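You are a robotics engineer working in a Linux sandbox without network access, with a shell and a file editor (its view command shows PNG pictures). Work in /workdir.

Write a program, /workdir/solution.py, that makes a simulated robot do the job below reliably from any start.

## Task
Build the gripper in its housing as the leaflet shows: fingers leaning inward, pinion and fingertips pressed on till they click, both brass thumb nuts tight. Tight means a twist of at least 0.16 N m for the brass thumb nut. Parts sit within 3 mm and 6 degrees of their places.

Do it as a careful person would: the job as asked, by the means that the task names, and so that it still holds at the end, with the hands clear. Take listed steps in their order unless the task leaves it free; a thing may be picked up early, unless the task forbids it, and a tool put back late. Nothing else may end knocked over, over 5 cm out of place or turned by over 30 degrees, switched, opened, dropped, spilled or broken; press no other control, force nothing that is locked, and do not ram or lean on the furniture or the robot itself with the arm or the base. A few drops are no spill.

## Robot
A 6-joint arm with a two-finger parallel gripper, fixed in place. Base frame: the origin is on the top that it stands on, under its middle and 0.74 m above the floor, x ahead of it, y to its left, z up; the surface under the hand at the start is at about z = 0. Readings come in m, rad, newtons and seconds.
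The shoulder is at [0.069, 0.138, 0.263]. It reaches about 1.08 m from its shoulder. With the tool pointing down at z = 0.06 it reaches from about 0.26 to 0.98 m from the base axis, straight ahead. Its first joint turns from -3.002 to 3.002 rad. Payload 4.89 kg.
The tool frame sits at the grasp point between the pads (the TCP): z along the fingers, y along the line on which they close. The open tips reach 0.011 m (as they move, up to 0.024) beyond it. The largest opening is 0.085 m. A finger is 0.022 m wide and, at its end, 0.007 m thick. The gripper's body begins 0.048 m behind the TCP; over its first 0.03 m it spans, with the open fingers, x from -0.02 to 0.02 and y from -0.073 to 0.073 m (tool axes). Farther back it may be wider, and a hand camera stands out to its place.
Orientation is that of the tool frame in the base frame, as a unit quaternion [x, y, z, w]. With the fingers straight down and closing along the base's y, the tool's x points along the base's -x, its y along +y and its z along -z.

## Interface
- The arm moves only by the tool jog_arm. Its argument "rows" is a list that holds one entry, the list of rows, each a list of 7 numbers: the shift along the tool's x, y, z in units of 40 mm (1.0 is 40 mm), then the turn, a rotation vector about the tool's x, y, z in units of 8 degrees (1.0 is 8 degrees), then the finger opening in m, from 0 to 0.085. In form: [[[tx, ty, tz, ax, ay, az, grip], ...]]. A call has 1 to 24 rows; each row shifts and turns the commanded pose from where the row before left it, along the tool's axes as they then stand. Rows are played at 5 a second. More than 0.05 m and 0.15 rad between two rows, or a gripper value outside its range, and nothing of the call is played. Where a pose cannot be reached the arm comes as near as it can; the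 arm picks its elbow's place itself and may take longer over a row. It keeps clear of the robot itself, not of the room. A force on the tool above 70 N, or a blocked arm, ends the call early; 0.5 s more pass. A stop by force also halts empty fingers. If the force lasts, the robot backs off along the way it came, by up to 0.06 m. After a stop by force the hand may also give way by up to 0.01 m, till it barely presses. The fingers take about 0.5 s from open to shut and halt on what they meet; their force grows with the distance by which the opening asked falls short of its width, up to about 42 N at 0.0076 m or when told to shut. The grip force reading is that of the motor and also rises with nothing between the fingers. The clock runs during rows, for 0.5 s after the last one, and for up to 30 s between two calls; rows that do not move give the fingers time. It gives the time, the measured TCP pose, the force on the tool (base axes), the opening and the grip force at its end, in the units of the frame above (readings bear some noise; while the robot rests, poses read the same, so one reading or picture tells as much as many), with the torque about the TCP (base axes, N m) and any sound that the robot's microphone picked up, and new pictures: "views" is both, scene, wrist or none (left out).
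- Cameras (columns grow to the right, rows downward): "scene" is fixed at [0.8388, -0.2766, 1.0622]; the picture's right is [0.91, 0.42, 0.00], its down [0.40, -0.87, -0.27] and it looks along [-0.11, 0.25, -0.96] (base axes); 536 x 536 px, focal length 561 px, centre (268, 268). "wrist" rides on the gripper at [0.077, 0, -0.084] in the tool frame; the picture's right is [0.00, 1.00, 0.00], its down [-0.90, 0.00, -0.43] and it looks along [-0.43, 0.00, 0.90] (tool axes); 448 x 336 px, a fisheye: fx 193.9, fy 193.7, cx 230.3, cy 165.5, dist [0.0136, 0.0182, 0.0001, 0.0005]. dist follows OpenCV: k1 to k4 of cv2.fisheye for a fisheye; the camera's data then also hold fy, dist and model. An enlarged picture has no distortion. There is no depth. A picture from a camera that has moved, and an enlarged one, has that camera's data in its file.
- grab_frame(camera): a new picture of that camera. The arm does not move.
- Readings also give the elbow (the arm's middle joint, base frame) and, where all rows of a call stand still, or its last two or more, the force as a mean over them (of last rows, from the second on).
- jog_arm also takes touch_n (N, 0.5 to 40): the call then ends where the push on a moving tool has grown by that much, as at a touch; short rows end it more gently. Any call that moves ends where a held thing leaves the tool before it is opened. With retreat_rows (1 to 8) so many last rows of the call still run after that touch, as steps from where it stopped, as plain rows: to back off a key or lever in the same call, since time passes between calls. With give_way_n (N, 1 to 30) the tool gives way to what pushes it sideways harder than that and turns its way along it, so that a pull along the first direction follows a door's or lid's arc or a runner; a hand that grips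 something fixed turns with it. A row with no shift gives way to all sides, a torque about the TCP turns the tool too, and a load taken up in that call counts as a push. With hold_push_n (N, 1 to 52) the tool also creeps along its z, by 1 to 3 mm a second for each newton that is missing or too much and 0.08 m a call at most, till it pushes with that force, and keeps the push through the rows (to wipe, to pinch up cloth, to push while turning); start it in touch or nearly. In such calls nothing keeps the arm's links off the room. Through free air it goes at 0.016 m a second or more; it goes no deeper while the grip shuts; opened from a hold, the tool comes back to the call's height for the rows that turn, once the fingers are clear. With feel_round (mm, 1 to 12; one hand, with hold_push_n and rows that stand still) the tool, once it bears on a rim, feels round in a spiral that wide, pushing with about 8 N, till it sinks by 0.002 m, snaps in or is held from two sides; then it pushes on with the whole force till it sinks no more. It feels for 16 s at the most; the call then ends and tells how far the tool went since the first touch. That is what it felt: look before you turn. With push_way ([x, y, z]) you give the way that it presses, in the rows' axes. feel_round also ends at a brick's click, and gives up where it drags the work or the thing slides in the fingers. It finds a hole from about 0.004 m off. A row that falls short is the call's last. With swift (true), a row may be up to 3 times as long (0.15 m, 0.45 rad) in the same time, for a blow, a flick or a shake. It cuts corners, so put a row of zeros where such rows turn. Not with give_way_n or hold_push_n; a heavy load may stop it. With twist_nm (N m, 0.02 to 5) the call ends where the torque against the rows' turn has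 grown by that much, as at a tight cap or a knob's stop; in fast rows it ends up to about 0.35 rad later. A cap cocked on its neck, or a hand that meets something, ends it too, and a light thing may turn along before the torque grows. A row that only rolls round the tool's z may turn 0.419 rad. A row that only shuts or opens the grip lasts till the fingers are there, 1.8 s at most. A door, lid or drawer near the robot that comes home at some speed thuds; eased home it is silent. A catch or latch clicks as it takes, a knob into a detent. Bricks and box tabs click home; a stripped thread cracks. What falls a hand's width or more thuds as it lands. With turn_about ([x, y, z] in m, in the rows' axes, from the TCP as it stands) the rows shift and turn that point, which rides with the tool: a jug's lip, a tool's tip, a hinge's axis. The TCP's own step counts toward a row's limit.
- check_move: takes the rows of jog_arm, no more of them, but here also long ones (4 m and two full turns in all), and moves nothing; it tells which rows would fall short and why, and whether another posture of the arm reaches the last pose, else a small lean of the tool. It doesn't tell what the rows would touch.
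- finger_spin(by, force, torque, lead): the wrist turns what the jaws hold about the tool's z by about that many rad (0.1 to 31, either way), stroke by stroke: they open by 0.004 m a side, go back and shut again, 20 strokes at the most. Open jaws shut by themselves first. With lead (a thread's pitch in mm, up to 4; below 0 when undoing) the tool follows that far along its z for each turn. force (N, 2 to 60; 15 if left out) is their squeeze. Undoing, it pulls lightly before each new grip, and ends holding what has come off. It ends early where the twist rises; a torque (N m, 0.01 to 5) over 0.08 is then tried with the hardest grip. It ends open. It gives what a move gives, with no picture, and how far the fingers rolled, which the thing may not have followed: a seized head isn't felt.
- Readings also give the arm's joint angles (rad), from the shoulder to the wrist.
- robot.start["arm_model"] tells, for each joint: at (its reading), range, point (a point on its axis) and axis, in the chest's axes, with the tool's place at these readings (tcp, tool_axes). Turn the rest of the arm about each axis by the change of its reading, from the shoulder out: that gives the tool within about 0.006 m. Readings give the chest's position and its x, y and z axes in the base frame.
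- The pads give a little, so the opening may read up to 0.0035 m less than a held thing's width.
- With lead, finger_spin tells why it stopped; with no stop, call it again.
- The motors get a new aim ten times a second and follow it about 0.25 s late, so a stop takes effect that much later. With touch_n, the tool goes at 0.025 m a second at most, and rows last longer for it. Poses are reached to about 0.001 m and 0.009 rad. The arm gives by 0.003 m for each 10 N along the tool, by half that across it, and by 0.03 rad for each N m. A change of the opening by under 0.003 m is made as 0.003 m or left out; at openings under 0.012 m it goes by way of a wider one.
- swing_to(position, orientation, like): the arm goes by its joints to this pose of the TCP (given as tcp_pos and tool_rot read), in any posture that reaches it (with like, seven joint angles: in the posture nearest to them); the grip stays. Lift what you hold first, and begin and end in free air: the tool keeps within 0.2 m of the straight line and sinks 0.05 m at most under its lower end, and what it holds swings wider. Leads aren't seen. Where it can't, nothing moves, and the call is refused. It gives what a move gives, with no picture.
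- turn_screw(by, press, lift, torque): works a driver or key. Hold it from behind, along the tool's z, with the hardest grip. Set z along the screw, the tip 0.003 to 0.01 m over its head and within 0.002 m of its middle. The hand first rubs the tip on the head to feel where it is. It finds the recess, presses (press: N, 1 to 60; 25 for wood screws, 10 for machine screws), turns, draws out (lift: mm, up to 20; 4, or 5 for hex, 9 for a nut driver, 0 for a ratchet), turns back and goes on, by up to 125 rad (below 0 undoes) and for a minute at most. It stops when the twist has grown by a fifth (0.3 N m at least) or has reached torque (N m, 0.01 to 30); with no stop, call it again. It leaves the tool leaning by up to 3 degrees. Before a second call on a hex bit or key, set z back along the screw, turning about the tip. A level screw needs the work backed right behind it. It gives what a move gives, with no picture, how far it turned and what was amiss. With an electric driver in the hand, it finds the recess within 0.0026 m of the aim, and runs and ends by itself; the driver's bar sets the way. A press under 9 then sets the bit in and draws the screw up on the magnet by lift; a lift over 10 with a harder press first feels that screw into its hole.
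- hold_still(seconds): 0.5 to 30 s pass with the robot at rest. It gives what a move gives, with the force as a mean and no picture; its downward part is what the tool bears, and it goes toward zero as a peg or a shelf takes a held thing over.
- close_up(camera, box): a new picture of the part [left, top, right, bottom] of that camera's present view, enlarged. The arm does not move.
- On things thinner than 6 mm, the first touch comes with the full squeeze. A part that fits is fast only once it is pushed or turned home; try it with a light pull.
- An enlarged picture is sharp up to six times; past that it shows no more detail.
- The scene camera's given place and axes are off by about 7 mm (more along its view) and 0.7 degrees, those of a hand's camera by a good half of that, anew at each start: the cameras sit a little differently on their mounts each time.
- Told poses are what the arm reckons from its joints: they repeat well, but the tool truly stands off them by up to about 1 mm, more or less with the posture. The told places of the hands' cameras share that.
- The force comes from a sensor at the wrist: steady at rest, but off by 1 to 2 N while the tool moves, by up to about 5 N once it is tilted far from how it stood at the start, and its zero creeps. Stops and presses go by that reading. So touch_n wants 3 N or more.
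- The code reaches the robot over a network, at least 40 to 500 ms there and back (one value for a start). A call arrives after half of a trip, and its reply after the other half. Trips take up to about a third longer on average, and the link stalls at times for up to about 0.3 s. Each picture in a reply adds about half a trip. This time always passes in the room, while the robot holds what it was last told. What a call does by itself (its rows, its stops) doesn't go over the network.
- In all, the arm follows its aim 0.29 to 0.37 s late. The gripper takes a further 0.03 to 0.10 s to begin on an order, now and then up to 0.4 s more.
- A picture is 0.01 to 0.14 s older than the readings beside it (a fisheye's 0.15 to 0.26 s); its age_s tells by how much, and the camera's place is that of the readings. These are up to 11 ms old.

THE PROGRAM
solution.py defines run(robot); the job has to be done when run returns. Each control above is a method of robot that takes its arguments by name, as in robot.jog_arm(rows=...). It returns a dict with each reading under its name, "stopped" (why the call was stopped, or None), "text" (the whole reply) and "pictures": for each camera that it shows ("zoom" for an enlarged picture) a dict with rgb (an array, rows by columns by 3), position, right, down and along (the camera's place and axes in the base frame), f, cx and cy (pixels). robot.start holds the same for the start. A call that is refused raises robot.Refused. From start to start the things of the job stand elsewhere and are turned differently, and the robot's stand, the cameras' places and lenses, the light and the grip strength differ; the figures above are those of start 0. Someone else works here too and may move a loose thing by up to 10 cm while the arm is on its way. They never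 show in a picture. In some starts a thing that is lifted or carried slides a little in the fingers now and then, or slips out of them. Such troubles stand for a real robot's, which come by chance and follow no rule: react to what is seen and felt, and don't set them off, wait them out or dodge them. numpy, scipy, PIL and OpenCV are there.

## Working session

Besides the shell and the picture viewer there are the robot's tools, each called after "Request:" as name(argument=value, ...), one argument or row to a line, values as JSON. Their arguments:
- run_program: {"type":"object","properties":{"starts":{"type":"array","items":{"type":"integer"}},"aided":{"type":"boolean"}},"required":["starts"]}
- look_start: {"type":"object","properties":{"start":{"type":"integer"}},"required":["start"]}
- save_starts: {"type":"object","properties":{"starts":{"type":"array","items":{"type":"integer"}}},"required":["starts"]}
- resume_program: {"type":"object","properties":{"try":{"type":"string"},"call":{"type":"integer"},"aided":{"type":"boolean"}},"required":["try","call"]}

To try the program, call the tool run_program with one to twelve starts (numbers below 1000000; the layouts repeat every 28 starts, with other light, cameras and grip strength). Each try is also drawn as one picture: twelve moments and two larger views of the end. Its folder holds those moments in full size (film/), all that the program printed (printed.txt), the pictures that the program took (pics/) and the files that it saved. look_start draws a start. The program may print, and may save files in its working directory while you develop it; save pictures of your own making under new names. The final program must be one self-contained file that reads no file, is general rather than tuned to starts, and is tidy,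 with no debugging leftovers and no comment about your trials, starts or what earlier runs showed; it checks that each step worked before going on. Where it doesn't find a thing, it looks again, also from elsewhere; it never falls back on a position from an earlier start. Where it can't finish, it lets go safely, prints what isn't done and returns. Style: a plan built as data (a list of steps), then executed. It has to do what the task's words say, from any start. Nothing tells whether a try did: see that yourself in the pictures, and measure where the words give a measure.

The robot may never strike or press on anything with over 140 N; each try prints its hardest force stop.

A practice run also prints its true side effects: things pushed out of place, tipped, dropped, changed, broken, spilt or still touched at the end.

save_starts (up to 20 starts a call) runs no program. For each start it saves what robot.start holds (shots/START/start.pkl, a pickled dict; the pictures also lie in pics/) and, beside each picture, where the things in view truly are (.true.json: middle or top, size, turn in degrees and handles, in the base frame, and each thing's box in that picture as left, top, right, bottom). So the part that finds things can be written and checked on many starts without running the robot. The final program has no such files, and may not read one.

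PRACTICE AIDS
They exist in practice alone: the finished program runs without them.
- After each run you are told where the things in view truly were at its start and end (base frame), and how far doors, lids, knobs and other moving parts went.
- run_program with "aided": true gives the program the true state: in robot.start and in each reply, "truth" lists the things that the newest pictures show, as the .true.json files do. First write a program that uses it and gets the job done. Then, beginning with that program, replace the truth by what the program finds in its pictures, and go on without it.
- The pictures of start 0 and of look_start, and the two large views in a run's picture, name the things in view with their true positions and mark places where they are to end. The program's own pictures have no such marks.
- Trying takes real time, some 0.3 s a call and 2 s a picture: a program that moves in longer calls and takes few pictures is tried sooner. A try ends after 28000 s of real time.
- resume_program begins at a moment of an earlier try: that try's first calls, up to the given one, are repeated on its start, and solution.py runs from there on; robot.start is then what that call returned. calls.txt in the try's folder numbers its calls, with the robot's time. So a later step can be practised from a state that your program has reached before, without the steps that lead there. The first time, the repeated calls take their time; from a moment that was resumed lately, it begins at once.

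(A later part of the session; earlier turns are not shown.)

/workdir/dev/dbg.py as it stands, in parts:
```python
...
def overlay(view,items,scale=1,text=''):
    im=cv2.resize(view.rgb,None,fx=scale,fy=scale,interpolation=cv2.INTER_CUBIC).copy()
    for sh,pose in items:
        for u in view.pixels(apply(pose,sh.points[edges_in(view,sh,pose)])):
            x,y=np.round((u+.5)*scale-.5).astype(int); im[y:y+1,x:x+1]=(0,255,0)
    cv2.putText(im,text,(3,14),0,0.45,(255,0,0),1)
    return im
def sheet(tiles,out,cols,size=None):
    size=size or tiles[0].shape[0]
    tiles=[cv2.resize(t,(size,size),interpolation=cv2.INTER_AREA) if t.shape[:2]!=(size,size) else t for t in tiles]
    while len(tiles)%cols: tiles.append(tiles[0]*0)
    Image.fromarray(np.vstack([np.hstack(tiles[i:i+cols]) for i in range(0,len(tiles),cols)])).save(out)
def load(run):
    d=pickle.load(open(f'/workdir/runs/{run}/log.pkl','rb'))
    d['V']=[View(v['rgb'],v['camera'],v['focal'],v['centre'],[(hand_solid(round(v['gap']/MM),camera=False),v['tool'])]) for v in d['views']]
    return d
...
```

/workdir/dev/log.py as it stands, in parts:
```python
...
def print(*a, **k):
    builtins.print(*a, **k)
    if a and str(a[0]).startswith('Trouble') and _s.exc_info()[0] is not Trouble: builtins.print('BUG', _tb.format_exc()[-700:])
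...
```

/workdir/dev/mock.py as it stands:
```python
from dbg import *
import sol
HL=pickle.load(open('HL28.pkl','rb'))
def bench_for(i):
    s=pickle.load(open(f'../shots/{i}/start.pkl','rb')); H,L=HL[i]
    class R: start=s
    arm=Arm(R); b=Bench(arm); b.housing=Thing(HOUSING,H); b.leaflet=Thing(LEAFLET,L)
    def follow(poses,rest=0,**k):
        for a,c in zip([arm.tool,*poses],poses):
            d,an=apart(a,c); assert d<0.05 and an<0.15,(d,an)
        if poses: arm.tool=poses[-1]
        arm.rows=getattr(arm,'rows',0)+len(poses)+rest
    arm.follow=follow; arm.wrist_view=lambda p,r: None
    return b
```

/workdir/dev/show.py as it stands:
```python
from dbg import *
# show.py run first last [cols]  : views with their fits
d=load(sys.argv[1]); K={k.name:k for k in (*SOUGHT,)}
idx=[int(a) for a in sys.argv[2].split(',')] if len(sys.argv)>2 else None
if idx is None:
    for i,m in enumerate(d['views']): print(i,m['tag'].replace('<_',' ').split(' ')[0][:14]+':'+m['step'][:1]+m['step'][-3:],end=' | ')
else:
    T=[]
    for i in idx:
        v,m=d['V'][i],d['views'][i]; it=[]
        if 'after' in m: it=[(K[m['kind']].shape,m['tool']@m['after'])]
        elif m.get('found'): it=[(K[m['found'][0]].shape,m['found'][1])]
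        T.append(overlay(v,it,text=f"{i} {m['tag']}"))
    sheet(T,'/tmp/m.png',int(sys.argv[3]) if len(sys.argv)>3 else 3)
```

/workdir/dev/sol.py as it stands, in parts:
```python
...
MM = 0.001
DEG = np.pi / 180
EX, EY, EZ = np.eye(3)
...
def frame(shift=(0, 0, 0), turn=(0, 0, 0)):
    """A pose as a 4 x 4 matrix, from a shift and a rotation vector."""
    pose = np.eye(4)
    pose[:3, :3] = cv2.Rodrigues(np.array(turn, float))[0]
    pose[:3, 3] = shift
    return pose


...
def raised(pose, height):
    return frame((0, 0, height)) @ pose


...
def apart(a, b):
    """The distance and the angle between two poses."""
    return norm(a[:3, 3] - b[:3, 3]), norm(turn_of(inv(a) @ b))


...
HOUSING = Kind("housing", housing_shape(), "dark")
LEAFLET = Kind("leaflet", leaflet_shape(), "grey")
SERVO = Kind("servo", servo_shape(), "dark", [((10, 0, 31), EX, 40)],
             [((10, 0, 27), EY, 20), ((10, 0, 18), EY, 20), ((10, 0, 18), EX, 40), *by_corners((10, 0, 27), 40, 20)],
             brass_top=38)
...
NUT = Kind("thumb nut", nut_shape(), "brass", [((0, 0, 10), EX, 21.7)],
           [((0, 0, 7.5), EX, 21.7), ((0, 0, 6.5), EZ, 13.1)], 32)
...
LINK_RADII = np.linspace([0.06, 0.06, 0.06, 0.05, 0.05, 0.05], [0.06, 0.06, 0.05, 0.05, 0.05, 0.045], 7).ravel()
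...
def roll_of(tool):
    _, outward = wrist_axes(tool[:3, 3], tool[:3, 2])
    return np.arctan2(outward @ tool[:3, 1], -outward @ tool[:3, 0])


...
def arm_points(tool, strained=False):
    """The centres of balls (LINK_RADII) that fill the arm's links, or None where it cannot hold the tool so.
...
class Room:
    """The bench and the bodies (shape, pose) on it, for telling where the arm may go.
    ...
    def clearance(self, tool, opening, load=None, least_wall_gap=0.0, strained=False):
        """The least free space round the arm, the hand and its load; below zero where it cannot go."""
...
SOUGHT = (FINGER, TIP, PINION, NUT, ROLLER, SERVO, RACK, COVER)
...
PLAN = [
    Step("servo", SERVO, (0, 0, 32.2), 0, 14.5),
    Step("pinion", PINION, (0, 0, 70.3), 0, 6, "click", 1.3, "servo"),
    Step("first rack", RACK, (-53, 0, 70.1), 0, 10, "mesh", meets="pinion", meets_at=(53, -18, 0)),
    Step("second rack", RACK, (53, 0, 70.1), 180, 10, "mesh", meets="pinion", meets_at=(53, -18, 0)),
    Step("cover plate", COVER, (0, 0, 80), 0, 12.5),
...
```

View /workdir/runs/052_start80/film.png

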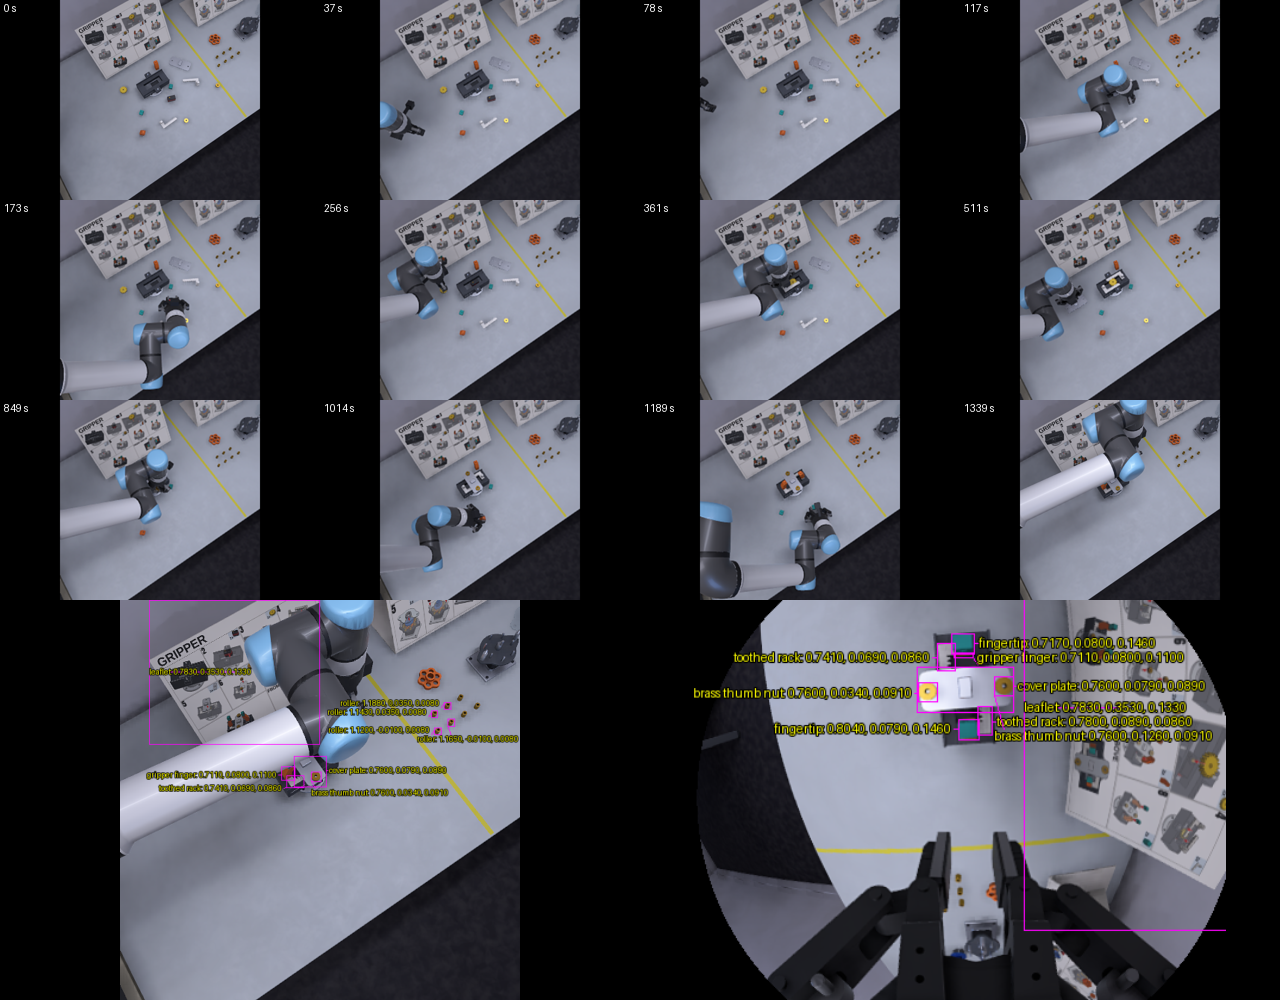

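```bash
cd /workdir && sed -n 1,12p runs/052_start80/full.txt | cut -c1-600; sed -n 55,70p runs/052_start80/calls.txt; cat src/65_grips.py; cd dev; python - <<'EOF'
from dbg import *
d=load('052_start80'); tiles=[]
for i in range(25,36):
    m=d['views'][i]; print(i,m['tag'],m['n'],m['tool'][:3,3],m['tool'][:3,2],'%.2f'%roll_of(m['tool']))
    items=[]
    if m.get('found'): items=[(SERVO.shape,m['found'][1])]
    if 'after' in m: items=[(SERVO.shape,m['tool']@m['after'])]
    tiles.append(overlay(d['V'][i],items,1,str(i)))
sheet(tiles[:9],'/tmp/m.png',3)
EOF
```

```text
housing [759.63  79.06   0.34  -0.     0.03  -0.13] mount [-3.04 -4.34  0.5   0.24  0.06  0.16]
loose: ertip 0.79 (635 -4); inion 0.61 (620 152); ertip 0.55 (837 31); servo 0.74 (800 -27); rack 0.80 (725 -111); inger 0.71 (835 166); rack 0.80 (938 -8); plate 0.87 (953 113); b nut 0.85 (1044 -99); plate 0.54 (594 311); inger 0.71 (586 -97); b nut 0.86 (799 -161)
== servo call 49 t 94.7 cpu 27
   inspect servo q 0.66 -> 0.66 [796. -26.  19.] up -0.96 pic 26
   SLID [  3.62  -0.15   3.92  -0.   -16.41  -0.02] q 0.69 gap 20.0 pic 28
   took w20 tilt 15 [  4.02  -0.15   4.25  -0.   -16.41  -0.02] q 0.69 gap 20.0 pic 28
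   #64 jog_arm {'touch_n': 12} | stopped in row 4: the arm was blocked (forearm on something outside) | {'mean force': [-0.99, -0.06, -0.28], 'the forearm leant on something, up to 77 N': '', 'hardest press of base, trunk or arm so far': '77 N', 'stops so far': 1} z 67.3 F [-1.3, 0.3, -0.8] gap 20.0
Trouble: the arm stopped on its way: stopped in row 4: the arm was blocked (forearm on something outside); the commanded pose is now the measured one.
   #72 jog_arm {'touch_n': 3} | stopped in row 6: the force on the tool changed by as much as was asked | {'hardest press of base, trunk or arm so far': '77 N', 'stops so far': 1} z 30.5 F [-0.2, -0.9, 1.2] gap 20.0
   inspect servo q 0.31 -> 0.62 [786. -47.  20.] up -0.00 pic 33
   took w20 tilt 45 [0.45 0.08 0.18 0.   0.   0.03] q 0.73 gap 20.4 pic 35
   #91 jog_arm {'touch_n': 3} | stopped in row 7: the force on the tool changed by as much as was asked | {'hardest press of base, trunk or arm so far': '77 N', 'stops so far': 1} z 40.7 F [-0.3, -0.7, 0.8] gap 20.4
55 118.8 s close_up
56 122.0 s jog_arm
57 123.6 s jog_arm
58 124.9 s jog_arm
59 125.0 s close_up
60 133.7 s jog_arm
61 134.8 s jog_arm
62 134.8 s close_up
63 136.4 s jog_arm
64 139.2 s jog_arm
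65 140.4 s jog_arm
66 143.1 s jog_arm
67 145.7 s jog_arm
68 145.8 s close_up
69 147.8 s jog_arm
70 147.8 s close_up
# ---------------------------------------------------------------- choosing grips

BITES = np.array([6, 4.5, 2.5, 1]) * MM         # how far past a grip's centre the fingers may end
NIPS = np.array([-1.5, -4, -6.5]) * MM          # or, in a tight spot, before it
OFFSETS = np.array([0, 3, -3, 6, -6]) * MM      # and how far off their middle it may lie
TILTS = np.array([0, 15, -15, 25, -25, 35, -35, 45, -45, 55, -55, 65, -65]) * DEG
LEANINGS = np.arange(-65, 66, 5) * DEG
LEANING_TOOLS = np.array([frame(turn=(np.pi + lean) * EY) for lean in LEANINGS])
STAGES = [(x, y, 0) for x in np.arange(-0.33, 0.34, 0.03) for y in np.arange(-0.3, 0.04, 0.03)]
DETOUR = 5                                      # the cost of having to take a part once more
LEAST_GAP = 1.2 * MM


@dataclass
class Grip:
    """A way to hold a part; the hold is the part's pose in the tool frame."""

    hold: np.ndarray
    width: float
    wide: float     # the opening with which the hand comes down over the part
    cost: float

    def tool_for(self, pose):
        return pose @ inv(self.hold)

    @property
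    def loose(self):
        return self.width + 5 * MM


def grips_on(thing, table, bites=BITES, direct=False):
    """The grips on a part as it lies that are in the arm's reach and keep the hand off the table."""
    kind = thing.kind
    places = [*kind.grips] if direct else [*kind.grips, *kind.spare_grips]
    twins = kind.twins[:kind.fold // 2 or 1:kind.fold // 16 + 1 - direct * (kind.fold > 16)]
    shifts = list(product(OFFSETS[:1] if direct else OFFSETS, bites))
    for (rank, (centre, axis, width)), twin in product(enumerate(places), twins):
        pose, width = thing.pose @ twin, width * MM
        closing, centre = pose[:3, :3] @ axis, apply(pose, np.multiply(centre, MM))
        if abs(closing[2]) > 0.45:
            continue
        for tilt, side in product(TILTS[:1] if direct else TILTS, (closing, -closing)):
            along = apply(frame(turn=tilt * closing), unit(closing * closing[2] - EZ))
            tool = axes_frame(cross(side, along), side, along, centre - finger_reach(width) * along)
            if arm_points(tool) is None:
                continue
            height = lowest_of(hand_solid(round(width / MM)), tool, DOUBT) - table
            cost = 0.3 * min(rank, 3) + abs(tilt) + 2 * tilt ** 2 + 3 * abs(closing[2]) + 0.04 * roll_of(tool) ** 2
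            for offset, bite in shifts:
                if height + tool[2, :3] @ (offset, 0, bite) > LEAST_GAP + 0.5 * MM:
                    hold = inv(tool @ frame((offset, 0, bite))) @ thing.pose
                    risk = 40 * abs(offset) - 70 * bite
                    if kind.fold > 2:   # a round part squeezes out of the pads' corners
                        risk += 400 * max(0, abs(offset) - bite - 2 * MM)
                    for spare in (11 * MM, 6 * MM):
                        yield Grip(hold, width, width + spare, cost + risk - 100 * spare)


def can_take(thing, grip, room):
    """Whether the hand can come down round the part without touching it or anything else."""
    tool = grip.tool_for(thing.pose)
    if room.bars(tool):
        return False
    x, y, z = apply(grip.hold, thing.kind.shape.cloud).T
    between_pads = y[(abs(x) < 10 * MM) & (z < finger_reach(grip.width) - 0.5 * MM)]
    if min(between_pads.max(initial=0), -between_pads.min(initial=0)) < grip.width / 2 - 1.5 * MM:
        return False
    beside = apply(inv(tool), room.points[room.tree.query_ball_point(tool[:3, 3], 0.025 + grip.wide / 2)])
    if hand_solid(round(grip.wide / MM)).distance(beside).min(initial=1) < LEAST_GAP + room.margin:
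        return False
    for height, opening in ((0, grip.loose), (0.01, grip.wide), (0.025, grip.wide)):
        cloud = apply(inv(raised(tool, height)) @ thing.pose, thing.kind.shape.cloud)
        if hand_solid(round(opening / MM)).distance(cloud).min() < MM:
            return False
    return room.clear_down_to(tool, [grip.wide]) >= LEAST_GAP


def elbow_room(room, tool, opening):
    """A reward for free space round the hand."""
    return min(room.gap_to(hand_solid(round(opening / MM)), tool), 8 * MM) / (8 * MM)


def best_seat(kind, grip, seat, room):
    """(Cost, pose) for the best of the like poses in which this grip can put the part on its seat."""
    options, room = [], room.with_margin(0)
    for twin in kind.twins[::kind.fold // 32 + 1]:
        tool = grip.tool_for(seat @ twin)
        if tool[2, 2] < -0.98 and room.clear_down_to(tool, [grip.loose]) > LEAST_GAP / 2:
            options.append((0.04 * roll_of(tool) ** 2 - elbow_room(room, tool, grip.loose), seat @ twin))
    return min(options, key=lambda option: option[0], default=None)


def direct_grip(thing, seat, room):
    """The best grip from straight above that takes a part from where it lies to its seat, or None."""
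    if not thing.upright:
        return None
    options = []
    for grip in sorted(grips_on(thing, room.table, BITES[:3], direct=True), key=lambda grip: grip.cost):
        seating = can_take(thing, grip, room) and best_seat(thing.kind, grip, seat, room)
        if seating:
            options.append((grip.cost + seating[0] - elbow_room(room, grip.tool_for(thing.pose), grip.wide), grip))
        if len(options) == 6:
            break
    return min(options, key=lambda option: option[0], default=(0, None))[1]


def free_spots(room, near, radius):
    """A few spots on the table with room round them, in easy reach and near a point, but not at it."""
    spots = apply(room.housing, STAGES)
    free = np.min([room.tree.query(spots + height * EZ)[0] for height in (0.01, 0.06)], axis=0) - radius
    reach = norm((spots - SHOULDER)[:, :2], axis=1)
    costs = norm(spots - near, axis=1) + 2 * np.maximum(abs(reach - 0.62), 0.12) - 5 * np.minimum(free, 0.07)
    costs[(free < 0.015) | (norm((spots - near)[:, :2], axis=1) < 0.025)] = np.inf
    for tool in room.barred:
        costs[norm((spots - tool[:3, 3])[:, :2], axis=1) < 0.06] = np.inf
    chosen = []
    while len(chosen) < 5 and np.isfinite(costs.min()):
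        chosen.append(spots[costs.argmin()])
        costs[norm(spots - chosen[-1], axis=1) < 0.07] = np.inf
    return chosen


@dataclass
class WayDown:
    """A way to set a held part on the table, at the origin. Let go, it may still tip over into its rest."""

    pose: np.ndarray
    rest: int
    tipping: np.ndarray
    cost: float

    def at(self, spot, yaw):
        turn = frame(spot, yaw * EZ)
        return replace(self, pose=turn @ self.pose, tipping=turn[:3, :3] @ self.tipping)

    def outcome(self, kind):
        """The part as it will lie."""
        middle = apply(self.pose, kind.shape.middle)
        below = np.r_[middle[:2], apply(self.pose, kind.outmost)[:, 2].min()]
        return Thing(kind, frame(below) @ kind.on_table(frame(turn=self.tipping) @ self.pose))


def ways_down(kind, grip):
    """(Cost, pose, rest, up) for each way in which this grip can set a part down with the fingers side by side."""
    poses = LEANING_TOOLS @ grip.hold
    heights = lowest_of(hand_solid(round(grip.width / MM)), LEANING_TOOLS, DOUBT) - lowest_of(kind.shape, poses)
    for lean, pose in compress(zip(LEANINGS, poses), heights > LEAST_GAP + 0.3 * MM):
        fall = kind.tips_into(tuple(pose[2, :3].round(3)))
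        if fall:
            yield 3 * lean ** 2 + 10 * np.arccos(min(1, pose[2, :3] @ fall[1])), pose, *fall


@lru_cache
def efforts(kind):
    """For each rest, the least cost of standing the part upright from there, on a bare table."""
    bare, count = Room(frame((0.6, 0.3, 0)), []), len(kind.rests)
    costs = np.full((count, count), 99.0)
    for rest in range(1, count):
        thing = Thing(kind, frame((0.6, 0, 0)) @ kind.rests[rest])
        for grip in sorted(grips_on(thing, 0), key=lambda grip: grip.cost):
            for cost, _, reached, _ in ways_down(kind, grip):
                if DETOUR + grip.cost + cost < costs[rest, reached] - 0.1 and can_take(thing, grip, bare):
                    costs[rest, reached] = DETOUR + grip.cost + cost
    least = np.r_[0, costs[1:, 0]]
    for _ in range(count):
        least = np.minimum(least, (costs + least).min(1))
    return least


def best_way_down(kind, grip):
    """The way down for this grip that leaves the least to do till the part is upright, or None."""
    ways = [(cost + efforts(kind)[rest], pose, rest, up) for cost, pose, rest, up in ways_down(kind, grip)]
    if not ways:
        return None
    cost, pose, rest, up = min(ways, key=lambda way: way[0])
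    return WayDown(kind.on_table(pose), rest, swing(pose[:3, :3] @ up, EZ), cost)


def moves_from(thing, table, bites=BITES):
    """The pairs of a grip on a part and its way down, the cheapest first."""
    moves = [(grip, way) for grip in grips_on(thing, table, bites) if (way := best_way_down(thing.kind, grip))]
    return sorted(moves, key=lambda move: move[0].cost + move[1].cost)


def places_for(way, grip, spots, room):
    """The way down, moved onto these spots and turned wherever the hand has room; the easiest come first."""
    for spot in spots:
        ways = [way.at(spot, yaw) for yaw in np.arange(0, 360, 20) * DEG]
        tools = [grip.tool_for(way.pose) for way in ways]
        costs = [0.1 * roll_of(tool) ** 2 - tool[:3, 2] @ unit((spot - SHOULDER) * (1, 1, 0)) for tool in tools]
        for i in np.argsort(costs):
            if room.clear_down_to(tools[i], [grip.width, grip.wide]) > LEAST_GAP:
                yield ways[i]


def is_handy(kind, way, seat, room):
    """Whether a part that is set down so can go on to its seat or, if it lies, be turned as on a bare table."""
    thing = way.outcome(kind)
    if thing.upright:
        return direct_grip(thing, seat, room) is not None
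    return any(can_take(thing, grip, room) for grip, onward in moves_from(thing, room.table)
               if DETOUR + grip.cost + onward.cost < efforts(kind)[way.rest] + 0.6)


def relay(thing, seat, room, bites):
    """A (grip, way down) that takes a part to a better place on the table, upright if it can be; or None."""
    kind = thing.kind
    spots = free_spots(room, thing.middle, kind.shape.radius)

    def cost(move):
        return move[0].cost + move[1].cost - elbow_room(room, move[0].tool_for(thing.pose), move[0].wide)

    possible = (move for move in moves_from(thing, room.table, bites) if can_take(thing, move[0], room))
    for batch in islice(batched(possible, 40), 10):
        for grip, way in sorted(batch, key=cost)[:4]:
            for placed in islice(places_for(way, grip, spots, room), 24):
                if is_handy(kind, placed, seat, room):
                    return grip, placed
    return None


def next_move(thing, seat, room):
    """The grip for a part, and the way to set it down again if it cannot go straight to its seat."""
    for margin, bites in ((1.6, BITES), (0.6, BITES), (0.6, NIPS), (0, BITES), (0, NIPS)):
        wary = room.with_margin(margin * MM)
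        grip = direct_grip(thing, seat, wary)
        move = (grip, None) if grip else relay(thing, seat, wary, bites)
        if move:
            return move
    raise Trouble(f"the hand cannot get at the {thing.kind.name}")


25 inspect< 51 [ 0.76 -0.03  0.13] [ 0.  0. -1.] 2.80
26 inspect< 52 [ 0.76 -0.03  0.13] [ 0.  0. -1.] 2.80
27 take< 55 [ 0.8  -0.03  0.09] [ 0.24 -0.09 -0.97] 0.13
28 see_held< 59 [ 0.8  -0.03  0.09] [ 0.24 -0.08 -0.97] 0.13
29 set_down<fetch 62 [ 0.83 -0.09  0.1 ] [ 0.73  0.61 -0.32] 2.30
30 set_down<put_aside 68 [ 0.78 -0.07  0.11] [ 0.45  0.79 -0.42] 1.37
31 see_held< 70 [ 0.78 -0.07  0.06] [ 0.45  0.79 -0.42] 1.37
32 inspect< 76 [ 0.76 -0.08  0.14] [ 0.19 -0.01 -0.98] 1.40
33 inspect< 77 [ 0.76 -0.08  0.14] [ 0.19 -0.01 -0.98] 1.40
34 take< 80 [ 0.78 -0.06  0.08] [ 0.36  0.6  -0.71] -1.54
35 see_held< 84 [ 0.78 -0.06  0.08] [ 0.34  0.63 -0.7 ] -1.61
```

View /tmp/m.png

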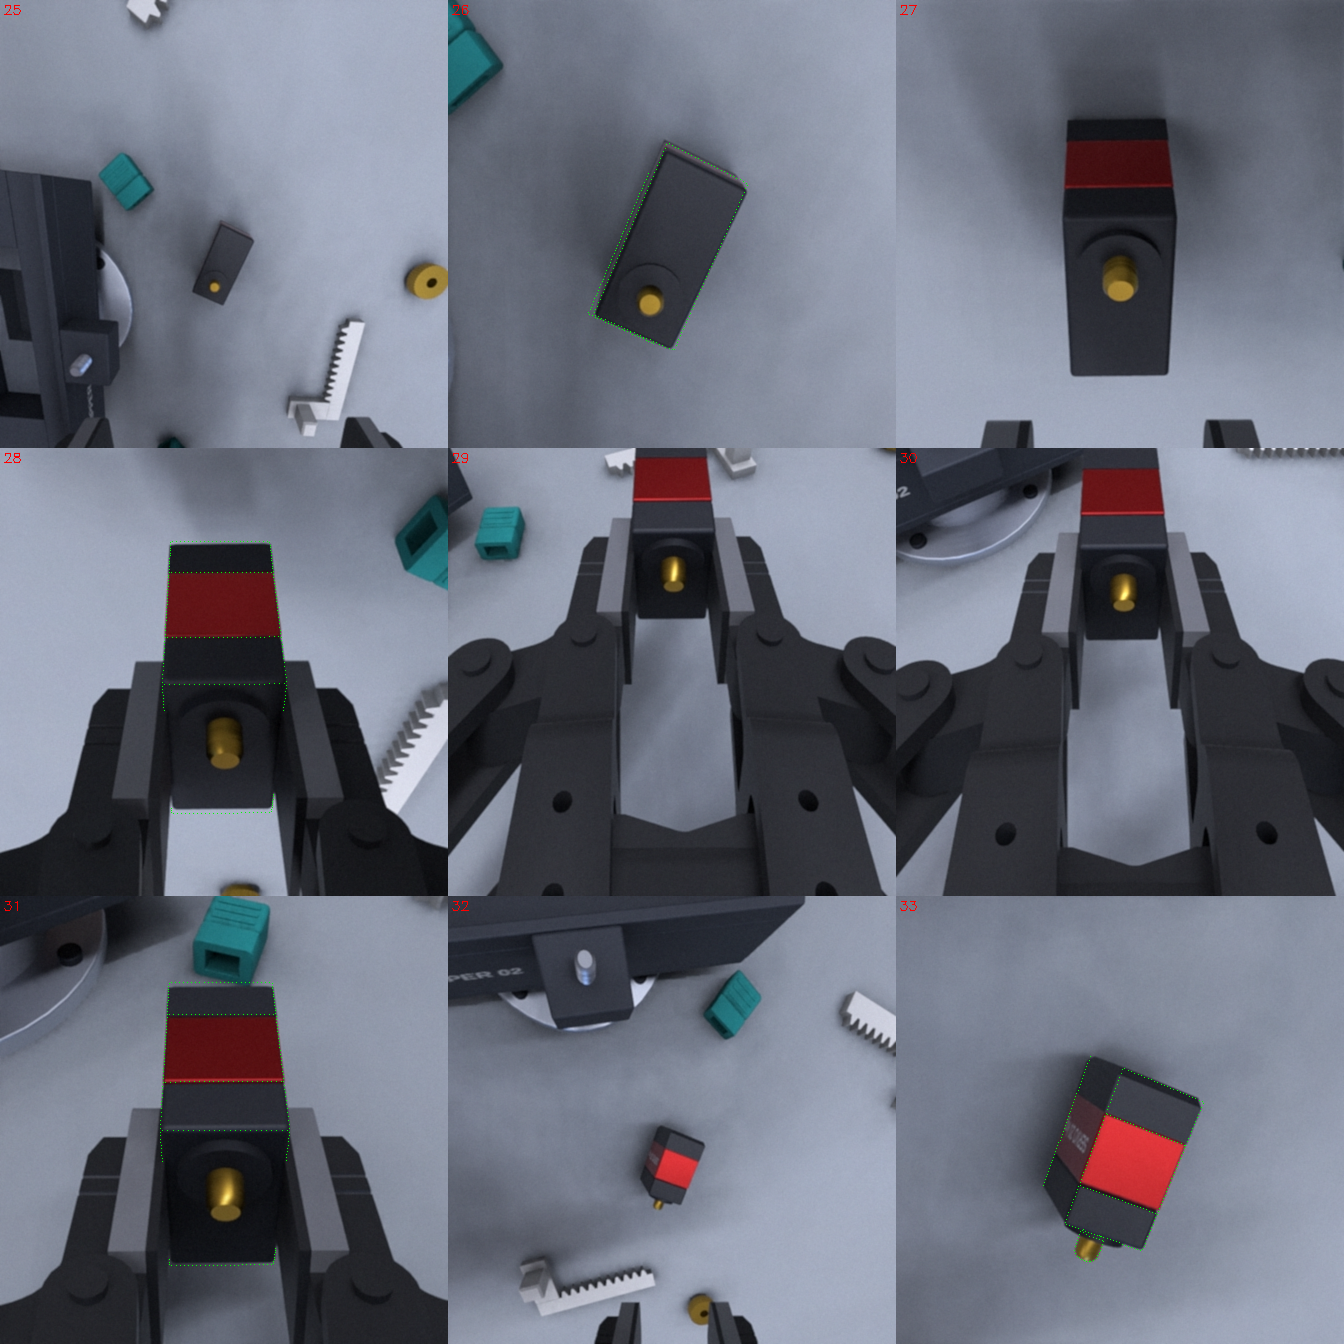

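```bash
cd /workdir/dev; python - <<'EOF'
from dbg import *
d=load('052_start80'); m=d['views'][29]; H=d['H']
room=Room(H,[(HOUSING.shape,H),(LEAFLET.shape,d['L'])])
for z in (m['tool'][2,3],0.0673,0.05):
    t=raised(m['tool'],z-m['tool'][2,3]); p=arm_points(t,True)
    print('z',z,'clear',room.clearance(t,0.02,strained=True)); print(p[-6:]*1000)
    print('low', ((p[:,2]-LINK_RADII).reshape(7,6).min(0)*1000), 'tree', (room.tree.query(p)[0]-LINK_RADII).reshape(7,6).min(0)*1000)
st=pickle.load(open('/workdir/shots/24/start.pkl','rb')); print(st['arm_model'])
EOF
ls /workdir/runs/052_start80/film; grep -h "leant on" /workdir/runs/*/full.txt | cut -c1-260 | sort | uniq | head -20
```

```text
z 0.0996970851924548 clear 0.023548151036433256
[[ 457.3   -77.72  467.22]
 [ 368.85 -208.64  467.22]
 [ 511.59 -305.07  115.1 ]
 [ 586.6  -194.03  115.1 ]
 [ 651.04 -237.56  177.98]
 [ 694.58 -201.13  158.57]]
low [203.   407.22  65.1   65.1   65.1  113.57] tree [ 33.55 273.02 265.44 210.48 210.48 197.15]
z 0.0673 clear 0.02235433743104325
[[ 468.25  -85.12  440.98]
 [ 379.8  -216.04  440.98]
 [ 511.59 -305.07   82.7 ]
 [ 586.6  -194.03   82.7 ]
 [ 651.04 -237.56  145.58]
 [ 694.58 -201.13  126.17]]
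low [203.   380.98  32.7   32.7   32.7   81.17] tree [ 33.55 276.49 258.35 207.73 207.73 188.72]
z 0.05 clear 0.005054337431043271
[[ 473.53  -88.69  426.45]
 [ 385.09 -219.61  426.45]
 [ 511.59 -305.07   65.4 ]
 [ 586.6  -194.03   65.4 ]
 [ 651.04 -237.56  128.28]
 [ 694.58 -201.13  108.87]]
low [203.   366.45  15.4   15.4   15.4   63.87] tree [ 33.55 278.58 254.22 207.38 207.38 185.96]
{'at': [-0.09564, -0.26581, 0.0, 2.01184, 1.74655, 1.57062, -0.09564], 'range': [[-2.96706, 2.96706], [-1.65806, 1.95477], [0.0, 0.0], [0.03491, 2.86234], [-1.15192, 4.76475], [-2.96706, 2.96706], [-3.05433, 3.05433]], 'point': [[0.06, 0.0, 0.0], [0.0732, 0.1374, 0.0], [0.0732, 0.1374, 0.0], [-0.0504, 0.0176, 0.4101], [0.3338, -0.0193, 0.3418], [0.3459, 0.1072, 0.3418], [0.4455, 0.0976, 0.2418]], 'axis': [[0.0, 0.0, 1.0], [0.0956, 0.9954, 0.0], [0.0, 0.0, 0.0], [0.0956, 0.9954, 0.0], [-0.0956, -0.9954, 0.0], [-0.9954, 0.0956, -0.0004], [0.0004, 0.0002, -1.0]], 'slides': [False, False, False, False, False, False, False], 'tcp': [0.4456, 0.0977, 0.0997], 'tool_axes': [[-1.0, 0.0, -0.0004], [0.0, 1.0, 0.0002], [0.0004, 0.0002, -1.0]]}
00_0s.png
01_37s.png
02_78s.png
03_117s.png
04_173s.png
05_256s.png
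06_361s.png
07_511s.png
08_849s.png
09_1014s.png
10_1189s.png
11_1339s.png
   #64 jog_arm {'touch_n': 12} | stopped in row 4: the arm was blocked (forearm on something outside) | {'mean force': [-0.99, -0.06, -0.28], 'the forearm leant on something, up to 77 N': '', 'hardest press of base, trunk or arm so far': '77 N', 'stops so far'
```

```bash
cd /workdir/dev; cat > t43.py <<'EOF'
from dbg import *
import glob
K={k.name:k for k in (*SOUGHT,HOUSING,LEAFLET)}; S={s.name:s for s in PLAN}; out={}
for p in sorted(glob.glob('/workdir/runs/04[1-3]*')+glob.glob('/workdir/runs/05[12]*')):
    run=p.split('/')[-1]; d=pickle.load(open(p+'/log.pkl','rb')); H=d['H']; V=d['views']
    for i,m in enumerate(V[:-1]):
        if 'after' in m and V[i+1]['tag'].startswith('housing_view<') and ('line_up' in V[i+1]['tag'] or 'sight' in V[i+1]['tag']) and not V[i-1]['tag'].startswith('housing_view'):
            step=S[m['step']]; c=pickle.loads(d['check'][m['step']]); bodies=[(HOUSING.shape,H),(LEAFLET.shape,d['L'])]+[(K[t[0]].shape,t[1]) for s,t in c['seats'].values()]
            place=H@frame(np.multiply(step.at,MM),step.yaw*DEG*EZ); cur=m['tool']@m['after']
            seat=min(place@step.kind.twins,key=lambda t:apart(t,cur)[1]); tool=seat@inv(m['after'])
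            g=Room(H,bodies).clearance(tool,m['gap']+5*MM,strained=True)
            out.setdefault(step.kind.name,[]).append('%.1f/%.1f'%(g/MM,norm((tool-seat)[:2,3])/MM) if step.kind is NUT else '%.1f'%(g/MM))
for k,l in out.items(): print(k,' '.join(l))
EOF
timeout 300 python t43.py; cat t8.py | head -60
```

```text
servo 0.9 1.7 1.4 0.9 1.4 0.8 1.3 1.2 1.1 1.3 1.0 1.0 1.2 1.0 1.5
pinion 4.6 5.0 5.0 4.2 4.8 3.3 4.1 4.9 5.3 4.4 4.7 4.2 5.7 4.3 4.2 5.0
rack 12.2 12.8 12.9 13.4 11.6 13.4 13.2 12.6 12.4 12.7 12.9 12.2 13.1 12.2 12.7 13.6 12.9 13.4 14.0 13.4 13.0 12.8 12.9 12.7 12.4 12.1 12.7 13.3 13.0 12.7 12.5 12.3 12.4 12.5 13.2 12.9 12.9 13.1 13.1 12.7 12.4
cover plate 6.4 6.7 8.1 6.7 8.7 7.3 8.2 6.4 9.3 8.5 9.2 6.4 8.9 12.8
thumb nut 4.0/0.5 4.5/0.4 5.8/0.3 4.8/0.3 4.3/0.5 7.2/0.2 4.7/0.3 3.7/0.2 4.0/0.4 5.8/0.3 3.3/0.3 4.6/0.2 4.4/0.9 4.4/0.8 4.4/0.3 4.0/0.4 4.3/0.3 3.8/0.1 4.5/0.3 5.0/0.4 3.7/0.2 4.1/0.3 3.5/0.3 4.0/0.3 3.8/0.1 3.5/0.4 3.6/0.2 3.7/0.2
finger 13.5 17.8 12.7 13.4 14.0 14.1 14.2 13.4 13.2 13.7 14.1 13.1 13.8 18.1 13.0 14.1 13.3 13.5 14.6 13.9 12.9 13.5 16.9 13.1 14.2 13.9 14.1 13.1
fingertip 6.2 6.4 6.6 6.8 6.8 6.6 6.0 6.3 6.3 6.8 6.5 6.3 5.6 6.2 5.8 5.7 6.6 6.3 6.7 6.6 6.9 5.6 6.6 6.2 6.0 6.6 5.3 6.8
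from mock import *
off=int(sys.argv[1])
for i in [int(a) for a in sys.argv[2:]] or range(28):
    b=bench_for(i); H=b.housing.pose; t=time.time()
    b.loose=[true_thing(x,off if x['name']=='fingertip' else 0) for x in truth(i) if x['name'] in NAME and x['name']!='roller']
    for th in b.loose: th.pose[2,3]+=H[2,3]
    out=[]
    for n,st in enumerate(PLAN):
        kind=st.kind; seat=H@frame(np.array(st.at)*MM,st.yaw*DEG*EZ)
        c=[x for x in b.loose if x.kind is kind]
        if not c: out.append(kind.name[-3:]+'?'); continue
        th=c[0]; room=b.room(th); s=kind.name[-3:]
        for k in range(4):
            try: g,p=next_move(th,seat,room)
            except Trouble as e: s+='FAIL'; break
            gap=min(room.gap_to(hand_solid(round(g.wide/MM)),raised(g.tool_for(th.pose),h),.06) for h in (0,.025,.05))/MM
            if gap<5: s+='[%.1f]'%gap
            if p is None: s+='(%d)'%(g.width*1000); break
            s+='>%d/%d'%(round(tilt_of(g.tool_for(th.pose))/DEG),round(tilt_of(g.tool_for(p.pose))/DEG)); th.pose=p.outcome(kind).pose
        b.loose.remove(th); b.fitted.append(Thing(kind,seat)); out.append(s)
    print(i,' '.join(out),'%.0fs'%(time.time()-t),flush=True)
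```

```bash
cd /workdir; grep -A12 -B3 "did not come up" runs/052_start81/full.txt | cut -c1-200; grep -B8 -A8 "pressed False" runs/052_start82/full.txt | cut -c1-200; grep -B4 -A4 feel_round runs/052_start8[23]/full.txt | cut -c17-230; cd dev; python show.py 052_start80 96,97,98,99,101,102 3
```

```text
== cover plate call 166 t 339.4 cpu 108
   inspect cover plate q 0.61 -> 0.85 [ 915. -548.    8.] up 1.00 pic 77
   #175 jog_arm {} | stopped in row 3: the held thing left the tool | {} z 80.4 F [-0.1, -0.3, 1.0] gap 20.3
Trouble: the cover plate did not come up.
   inspect cover plate q 0.80 -> 0.76 [ 916. -549.    8.] up 1.00 pic 82
   took w29 tilt 25 [-0.59  0.    0.28 -0.    0.   -0.  ] q 0.57 gap 29.6 pic 84
   #199 jog_arm {'touch_n': 3} | stopped in row 7: the force on the tool changed by as much as was asked | {} z 30.9 F [-0.6, -0.3, 1.3] gap 29.6
   inspect cover plate q 0.92 -> 0.92 [ 510. -580.    8.] up 1.00 pic 88
   took w16 tilt 0 [-0.03 -0.08 -0.47  0.    0.   -0.16] q 0.78 gap 16.0 pic 90
   lined [-0.2  -0.3  15.22  0.33  0.2   0.12] seen [-0.11 -0.22 -0.1 ] pic 96
   #221 jog_arm {'touch_n': 4} | stopped in row 10: the force on the tool changed by as much as was asked | {} z 109.4 F [-0.8, 0.4, 1.1] gap 16.0
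   entered [ 0.46  0.81 -0.18 -0.35  0.27  0.13]
   measured [ 0.12  0.04  0.28 -0.32  0.25  0.12] q 0.73 pic 100
The cover plate is in.
== first thumb nut call 228 t 475.5 cpu 149
   inspect thumb nut q 0.79 -> 0.90 [ 801. -608.    6.] up 1.00 pic 107
   #96 jog_arm {'touch_n': 4} | stopped in row 6: the force on the tool changed by as much as was asked | {} z 96.7 F [0.3, 0.1, 0.6] gap 39.1
   entered [-0.31 -0.49  2.53  0.12 -0.31  0.17]
   #97 jog_arm {'hold_push_n': 10} | None | {'mean force': [-0.29, -1.87, 8.76]} z 96.4 F [-0.6, -2.3, 10.4] gap 39.1
   #98 jog_arm {'hold_push_n': 14} | None | {'mean force': [-1.01, -3.99, 13.94]} z 96.2 F [-1.2, -4.5, 15.5] gap 39.1
   #99 jog_arm {'hold_push_n': 18} | None | {'mean force': [-1.94, -3.45, 16.51]} z 96.0 F [-2.4, -2.9, 17.1] gap 39.1
   #100 jog_arm {'hold_push_n': 22} | None | {'mean force': [-0.54, -4.39, 17.71]} z 92.8 F [0.2, -4.1, 17.7] gap 39.1
   #101 jog_arm {'hold_push_n': 25} | None | {'mean force': [-0.86, -5.91, 21.0]} z 90.2 F [-2.3, -7.0, 25.0] gap 39.1
   #102 jog_arm {'hold_push_n': 2} | None | {'mean force': [0.66, -1.19, 6.78]} z 90.4 F [0.4, -0.7, 3.6] gap 39.1
   pressed False [-0.74 -0.06 -3.77]
   measured [-0.41  0.73  1.78 -0.2  -0.26  0.2 ] q 0.86 pic 51
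   #111 jog_arm {'touch_n': 4} | stopped in row 8: the force on the tool changed by as much as was asked | {} z 104.0 F [0.1, 0.1, 0.0] gap 0.0
   #112 jog_arm {'hold_push_n': 15} | None | {'mean force': [-1.54, -4.29, 13.6]} z 103.6 F [-1.9, -5.0, 16.4] gap 0.0
   #113 jog_arm {'hold_push_n': 25} | None | {'mean force': [-2.4, -6.61, 22.18], 'heard': 'snap'} z 102.6 F [-2.5, -6.6, 23.5] gap 0.0
   #114 jog_arm {'hold_push_n': 2} | None | {'mean force': [-0.43, -1.63, 6.61]} z 102.8 F [0.1, -0.4, 2.4] gap 0.0
   measured [-0.29  0.64  0.56 -0.18 -0.25  0.29] q 0.86 pic 55
The pinion is in.
== first rack call 120 t 273.6 cpu 59
/full.txt-   inspect thumb nut q 0.77 -> 0.79 [215. 427.   7.] up 1.00 pic 102
/full.txt-   took w22 tilt 0 [ 0.06  0.05 -0.13  0.   -0.    0.  ] q 0.66 gap 20.9 pic 104
/full.txt-   lined [-0.15 -0.12 10.95 -0.01 -0.33  0.09] seen [ 0.16 -0.19 -0.08] pic 108
/full.txt-   #252 jog_arm {'touch_n': 4} | stopped in row 4: the force on the tool changed by as much as was asked | {} z 119.5 F [0.3, 0.3, 0.6] gap 20.9
/full.txt:   #253 jog_arm {'hold_push_n': 12, 'feel_round': 2} | stopped in row 3: it sank and bears again, or is held from two sides | {'mean force': [1.93, 0.76, 7.67], 'the tool went since the first touch': [0.0
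/full.txt-   #254 jog_arm {'hold_push_n': 2} | None | {'mean force': [-0.33, -0.32, 1.88]} z 118.3 F [-0.5, -0.4, 3.0] gap 20.9
/full.txt-   entered [-0.58  0.28  5.54  0.4   0.28  0.9 ]
/full.txt-   #255 finger_spin {'by': 31, 'force': 20, 'torque': 0.25, 'lead': 1.0} | None | {'mean force': [0.13, -0.01, -0.12], 'fingers rolled': 18.5, 'strokes': 7} z 115.4 F [0.2, -0.2, 0.0] gap 31.9
/full.txt-   #256 finger_spin {'by': np.float64(25.71883600954355), 'force': 20, 'torque': 0.25, 'lead': 1.0} | None | {'mean force': [-0.31, 0.19, 0.08], 'fingers rolled': 18.85, 'strokes': 7} z 112.0 F [-0.3, 0.3

/full.txt-   inspect thumb nut q 0.78 -> 0.81 [120. 570.   7.] up 1.00 pic 114
/full.txt-   took w22 tilt 0 [-0.35 -0.   -0.66  0.    0.    0.  ] q 0.69 gap 20.9 pic 116
/full.txt-   lined [-0.09 -0.17 10.62 -0.28 -0.22  0.2 ] seen [ 0.07 -0.21 -0.19] pic 121
/full.txt-   #282 jog_arm {'touch_n': 4} | stopped in row 4: the force on the tool changed by as much as was asked | {} z 119.2 F [0.0, 0.7, 0.3] gap 20.9
/full.txt:   #283 jog_arm {'hold_push_n': 12, 'feel_round': 2} | stopped in row 3: it sank and bears again, or is held from two sides | {'mean force': [0.04, 1.01, 7.96], 'the tool went since the first touch': [-0.
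/full.txt-   #284 jog_arm {'hold_push_n': 2} | None | {'mean force': [0.19, -0.06, 2.13]} z 117.8 F [0.0, 0.2, 2.6] gap 20.9
/full.txt-   entered [-0.52 -0.05  5.72  1.44 -0.28 -0.11]
/full.txt-   #285 finger_spin {'by': 31, 'force': 20, 'torque': 0.25, 'lead': 1.0} | None | {'mean force': [0.1, 0.61, -0.19], 'fingers rolled': 18.326, 'strokes': 7} z 115.5 F [0.2, 0.8, 0.4] gap 31.9
/full.txt-   #286 finger_spin {'by': np.float64(27.02876334824819), 'force': 20, 'torque': 0.25, 'lead': 1.0} | None | {'mean force': [-0.22, 0.44, -0.26], 'fingers rolled': 18.85, 'strokes': 7} z 112.1 F [-0.2, 0.

/full.txt-   SLID [-0.53 -0.03  0.99 -0.   -1.15  0.11] q 0.68 gap 40.1 pic 26
/full.txt-   took w40 tilt 0 [-1.31 -0.03  1.77 -0.   -1.15  0.11] q 0.68 gap 40.1 pic 26
/full.txt-   lined [ 0.07 -0.06 17.14 -0.12  0.4  -0.16] seen [ 0.07  0.07 -0.28] pic 32
/full.txt-   #67 jog_arm {'touch_n': 4} | stopped in row 6: the force on the tool changed by as much as was asked | {} z 92.7 F [-0.2, 0.6, -0.3] gap 40.1
/full.txt:   #68 jog_arm {'hold_push_n': 12, 'feel_round': 2} | None | {'mean force': [-1.01, 0.99, 6.94], 'the tool went since the first touch': [0.0003, 0.0014, 0.0002]} z 80.5 F [-3.0, -10.7, 5.4] gap 40.1
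/full.txt-   #69 jog_arm {'hold_push_n': 2} | None | {'mean force': [-1.17, -8.88, 2.29]} z 80.6 F [-0.4, -8.9, 2.0] gap 40.1
/full.txt-   entered [ 0.84  0.9  -0.05 -0.91  0.54 -0.02]
/full.txt-   OFF None 3.5 mm 1.0 deg 1 2 {} at [0.82 0.23 0.11] call 71
/full.txt-   measured [ 0.69  0.02 -0.18 -0.9   0.53  0.1 ] q 0.74 pic 36
```

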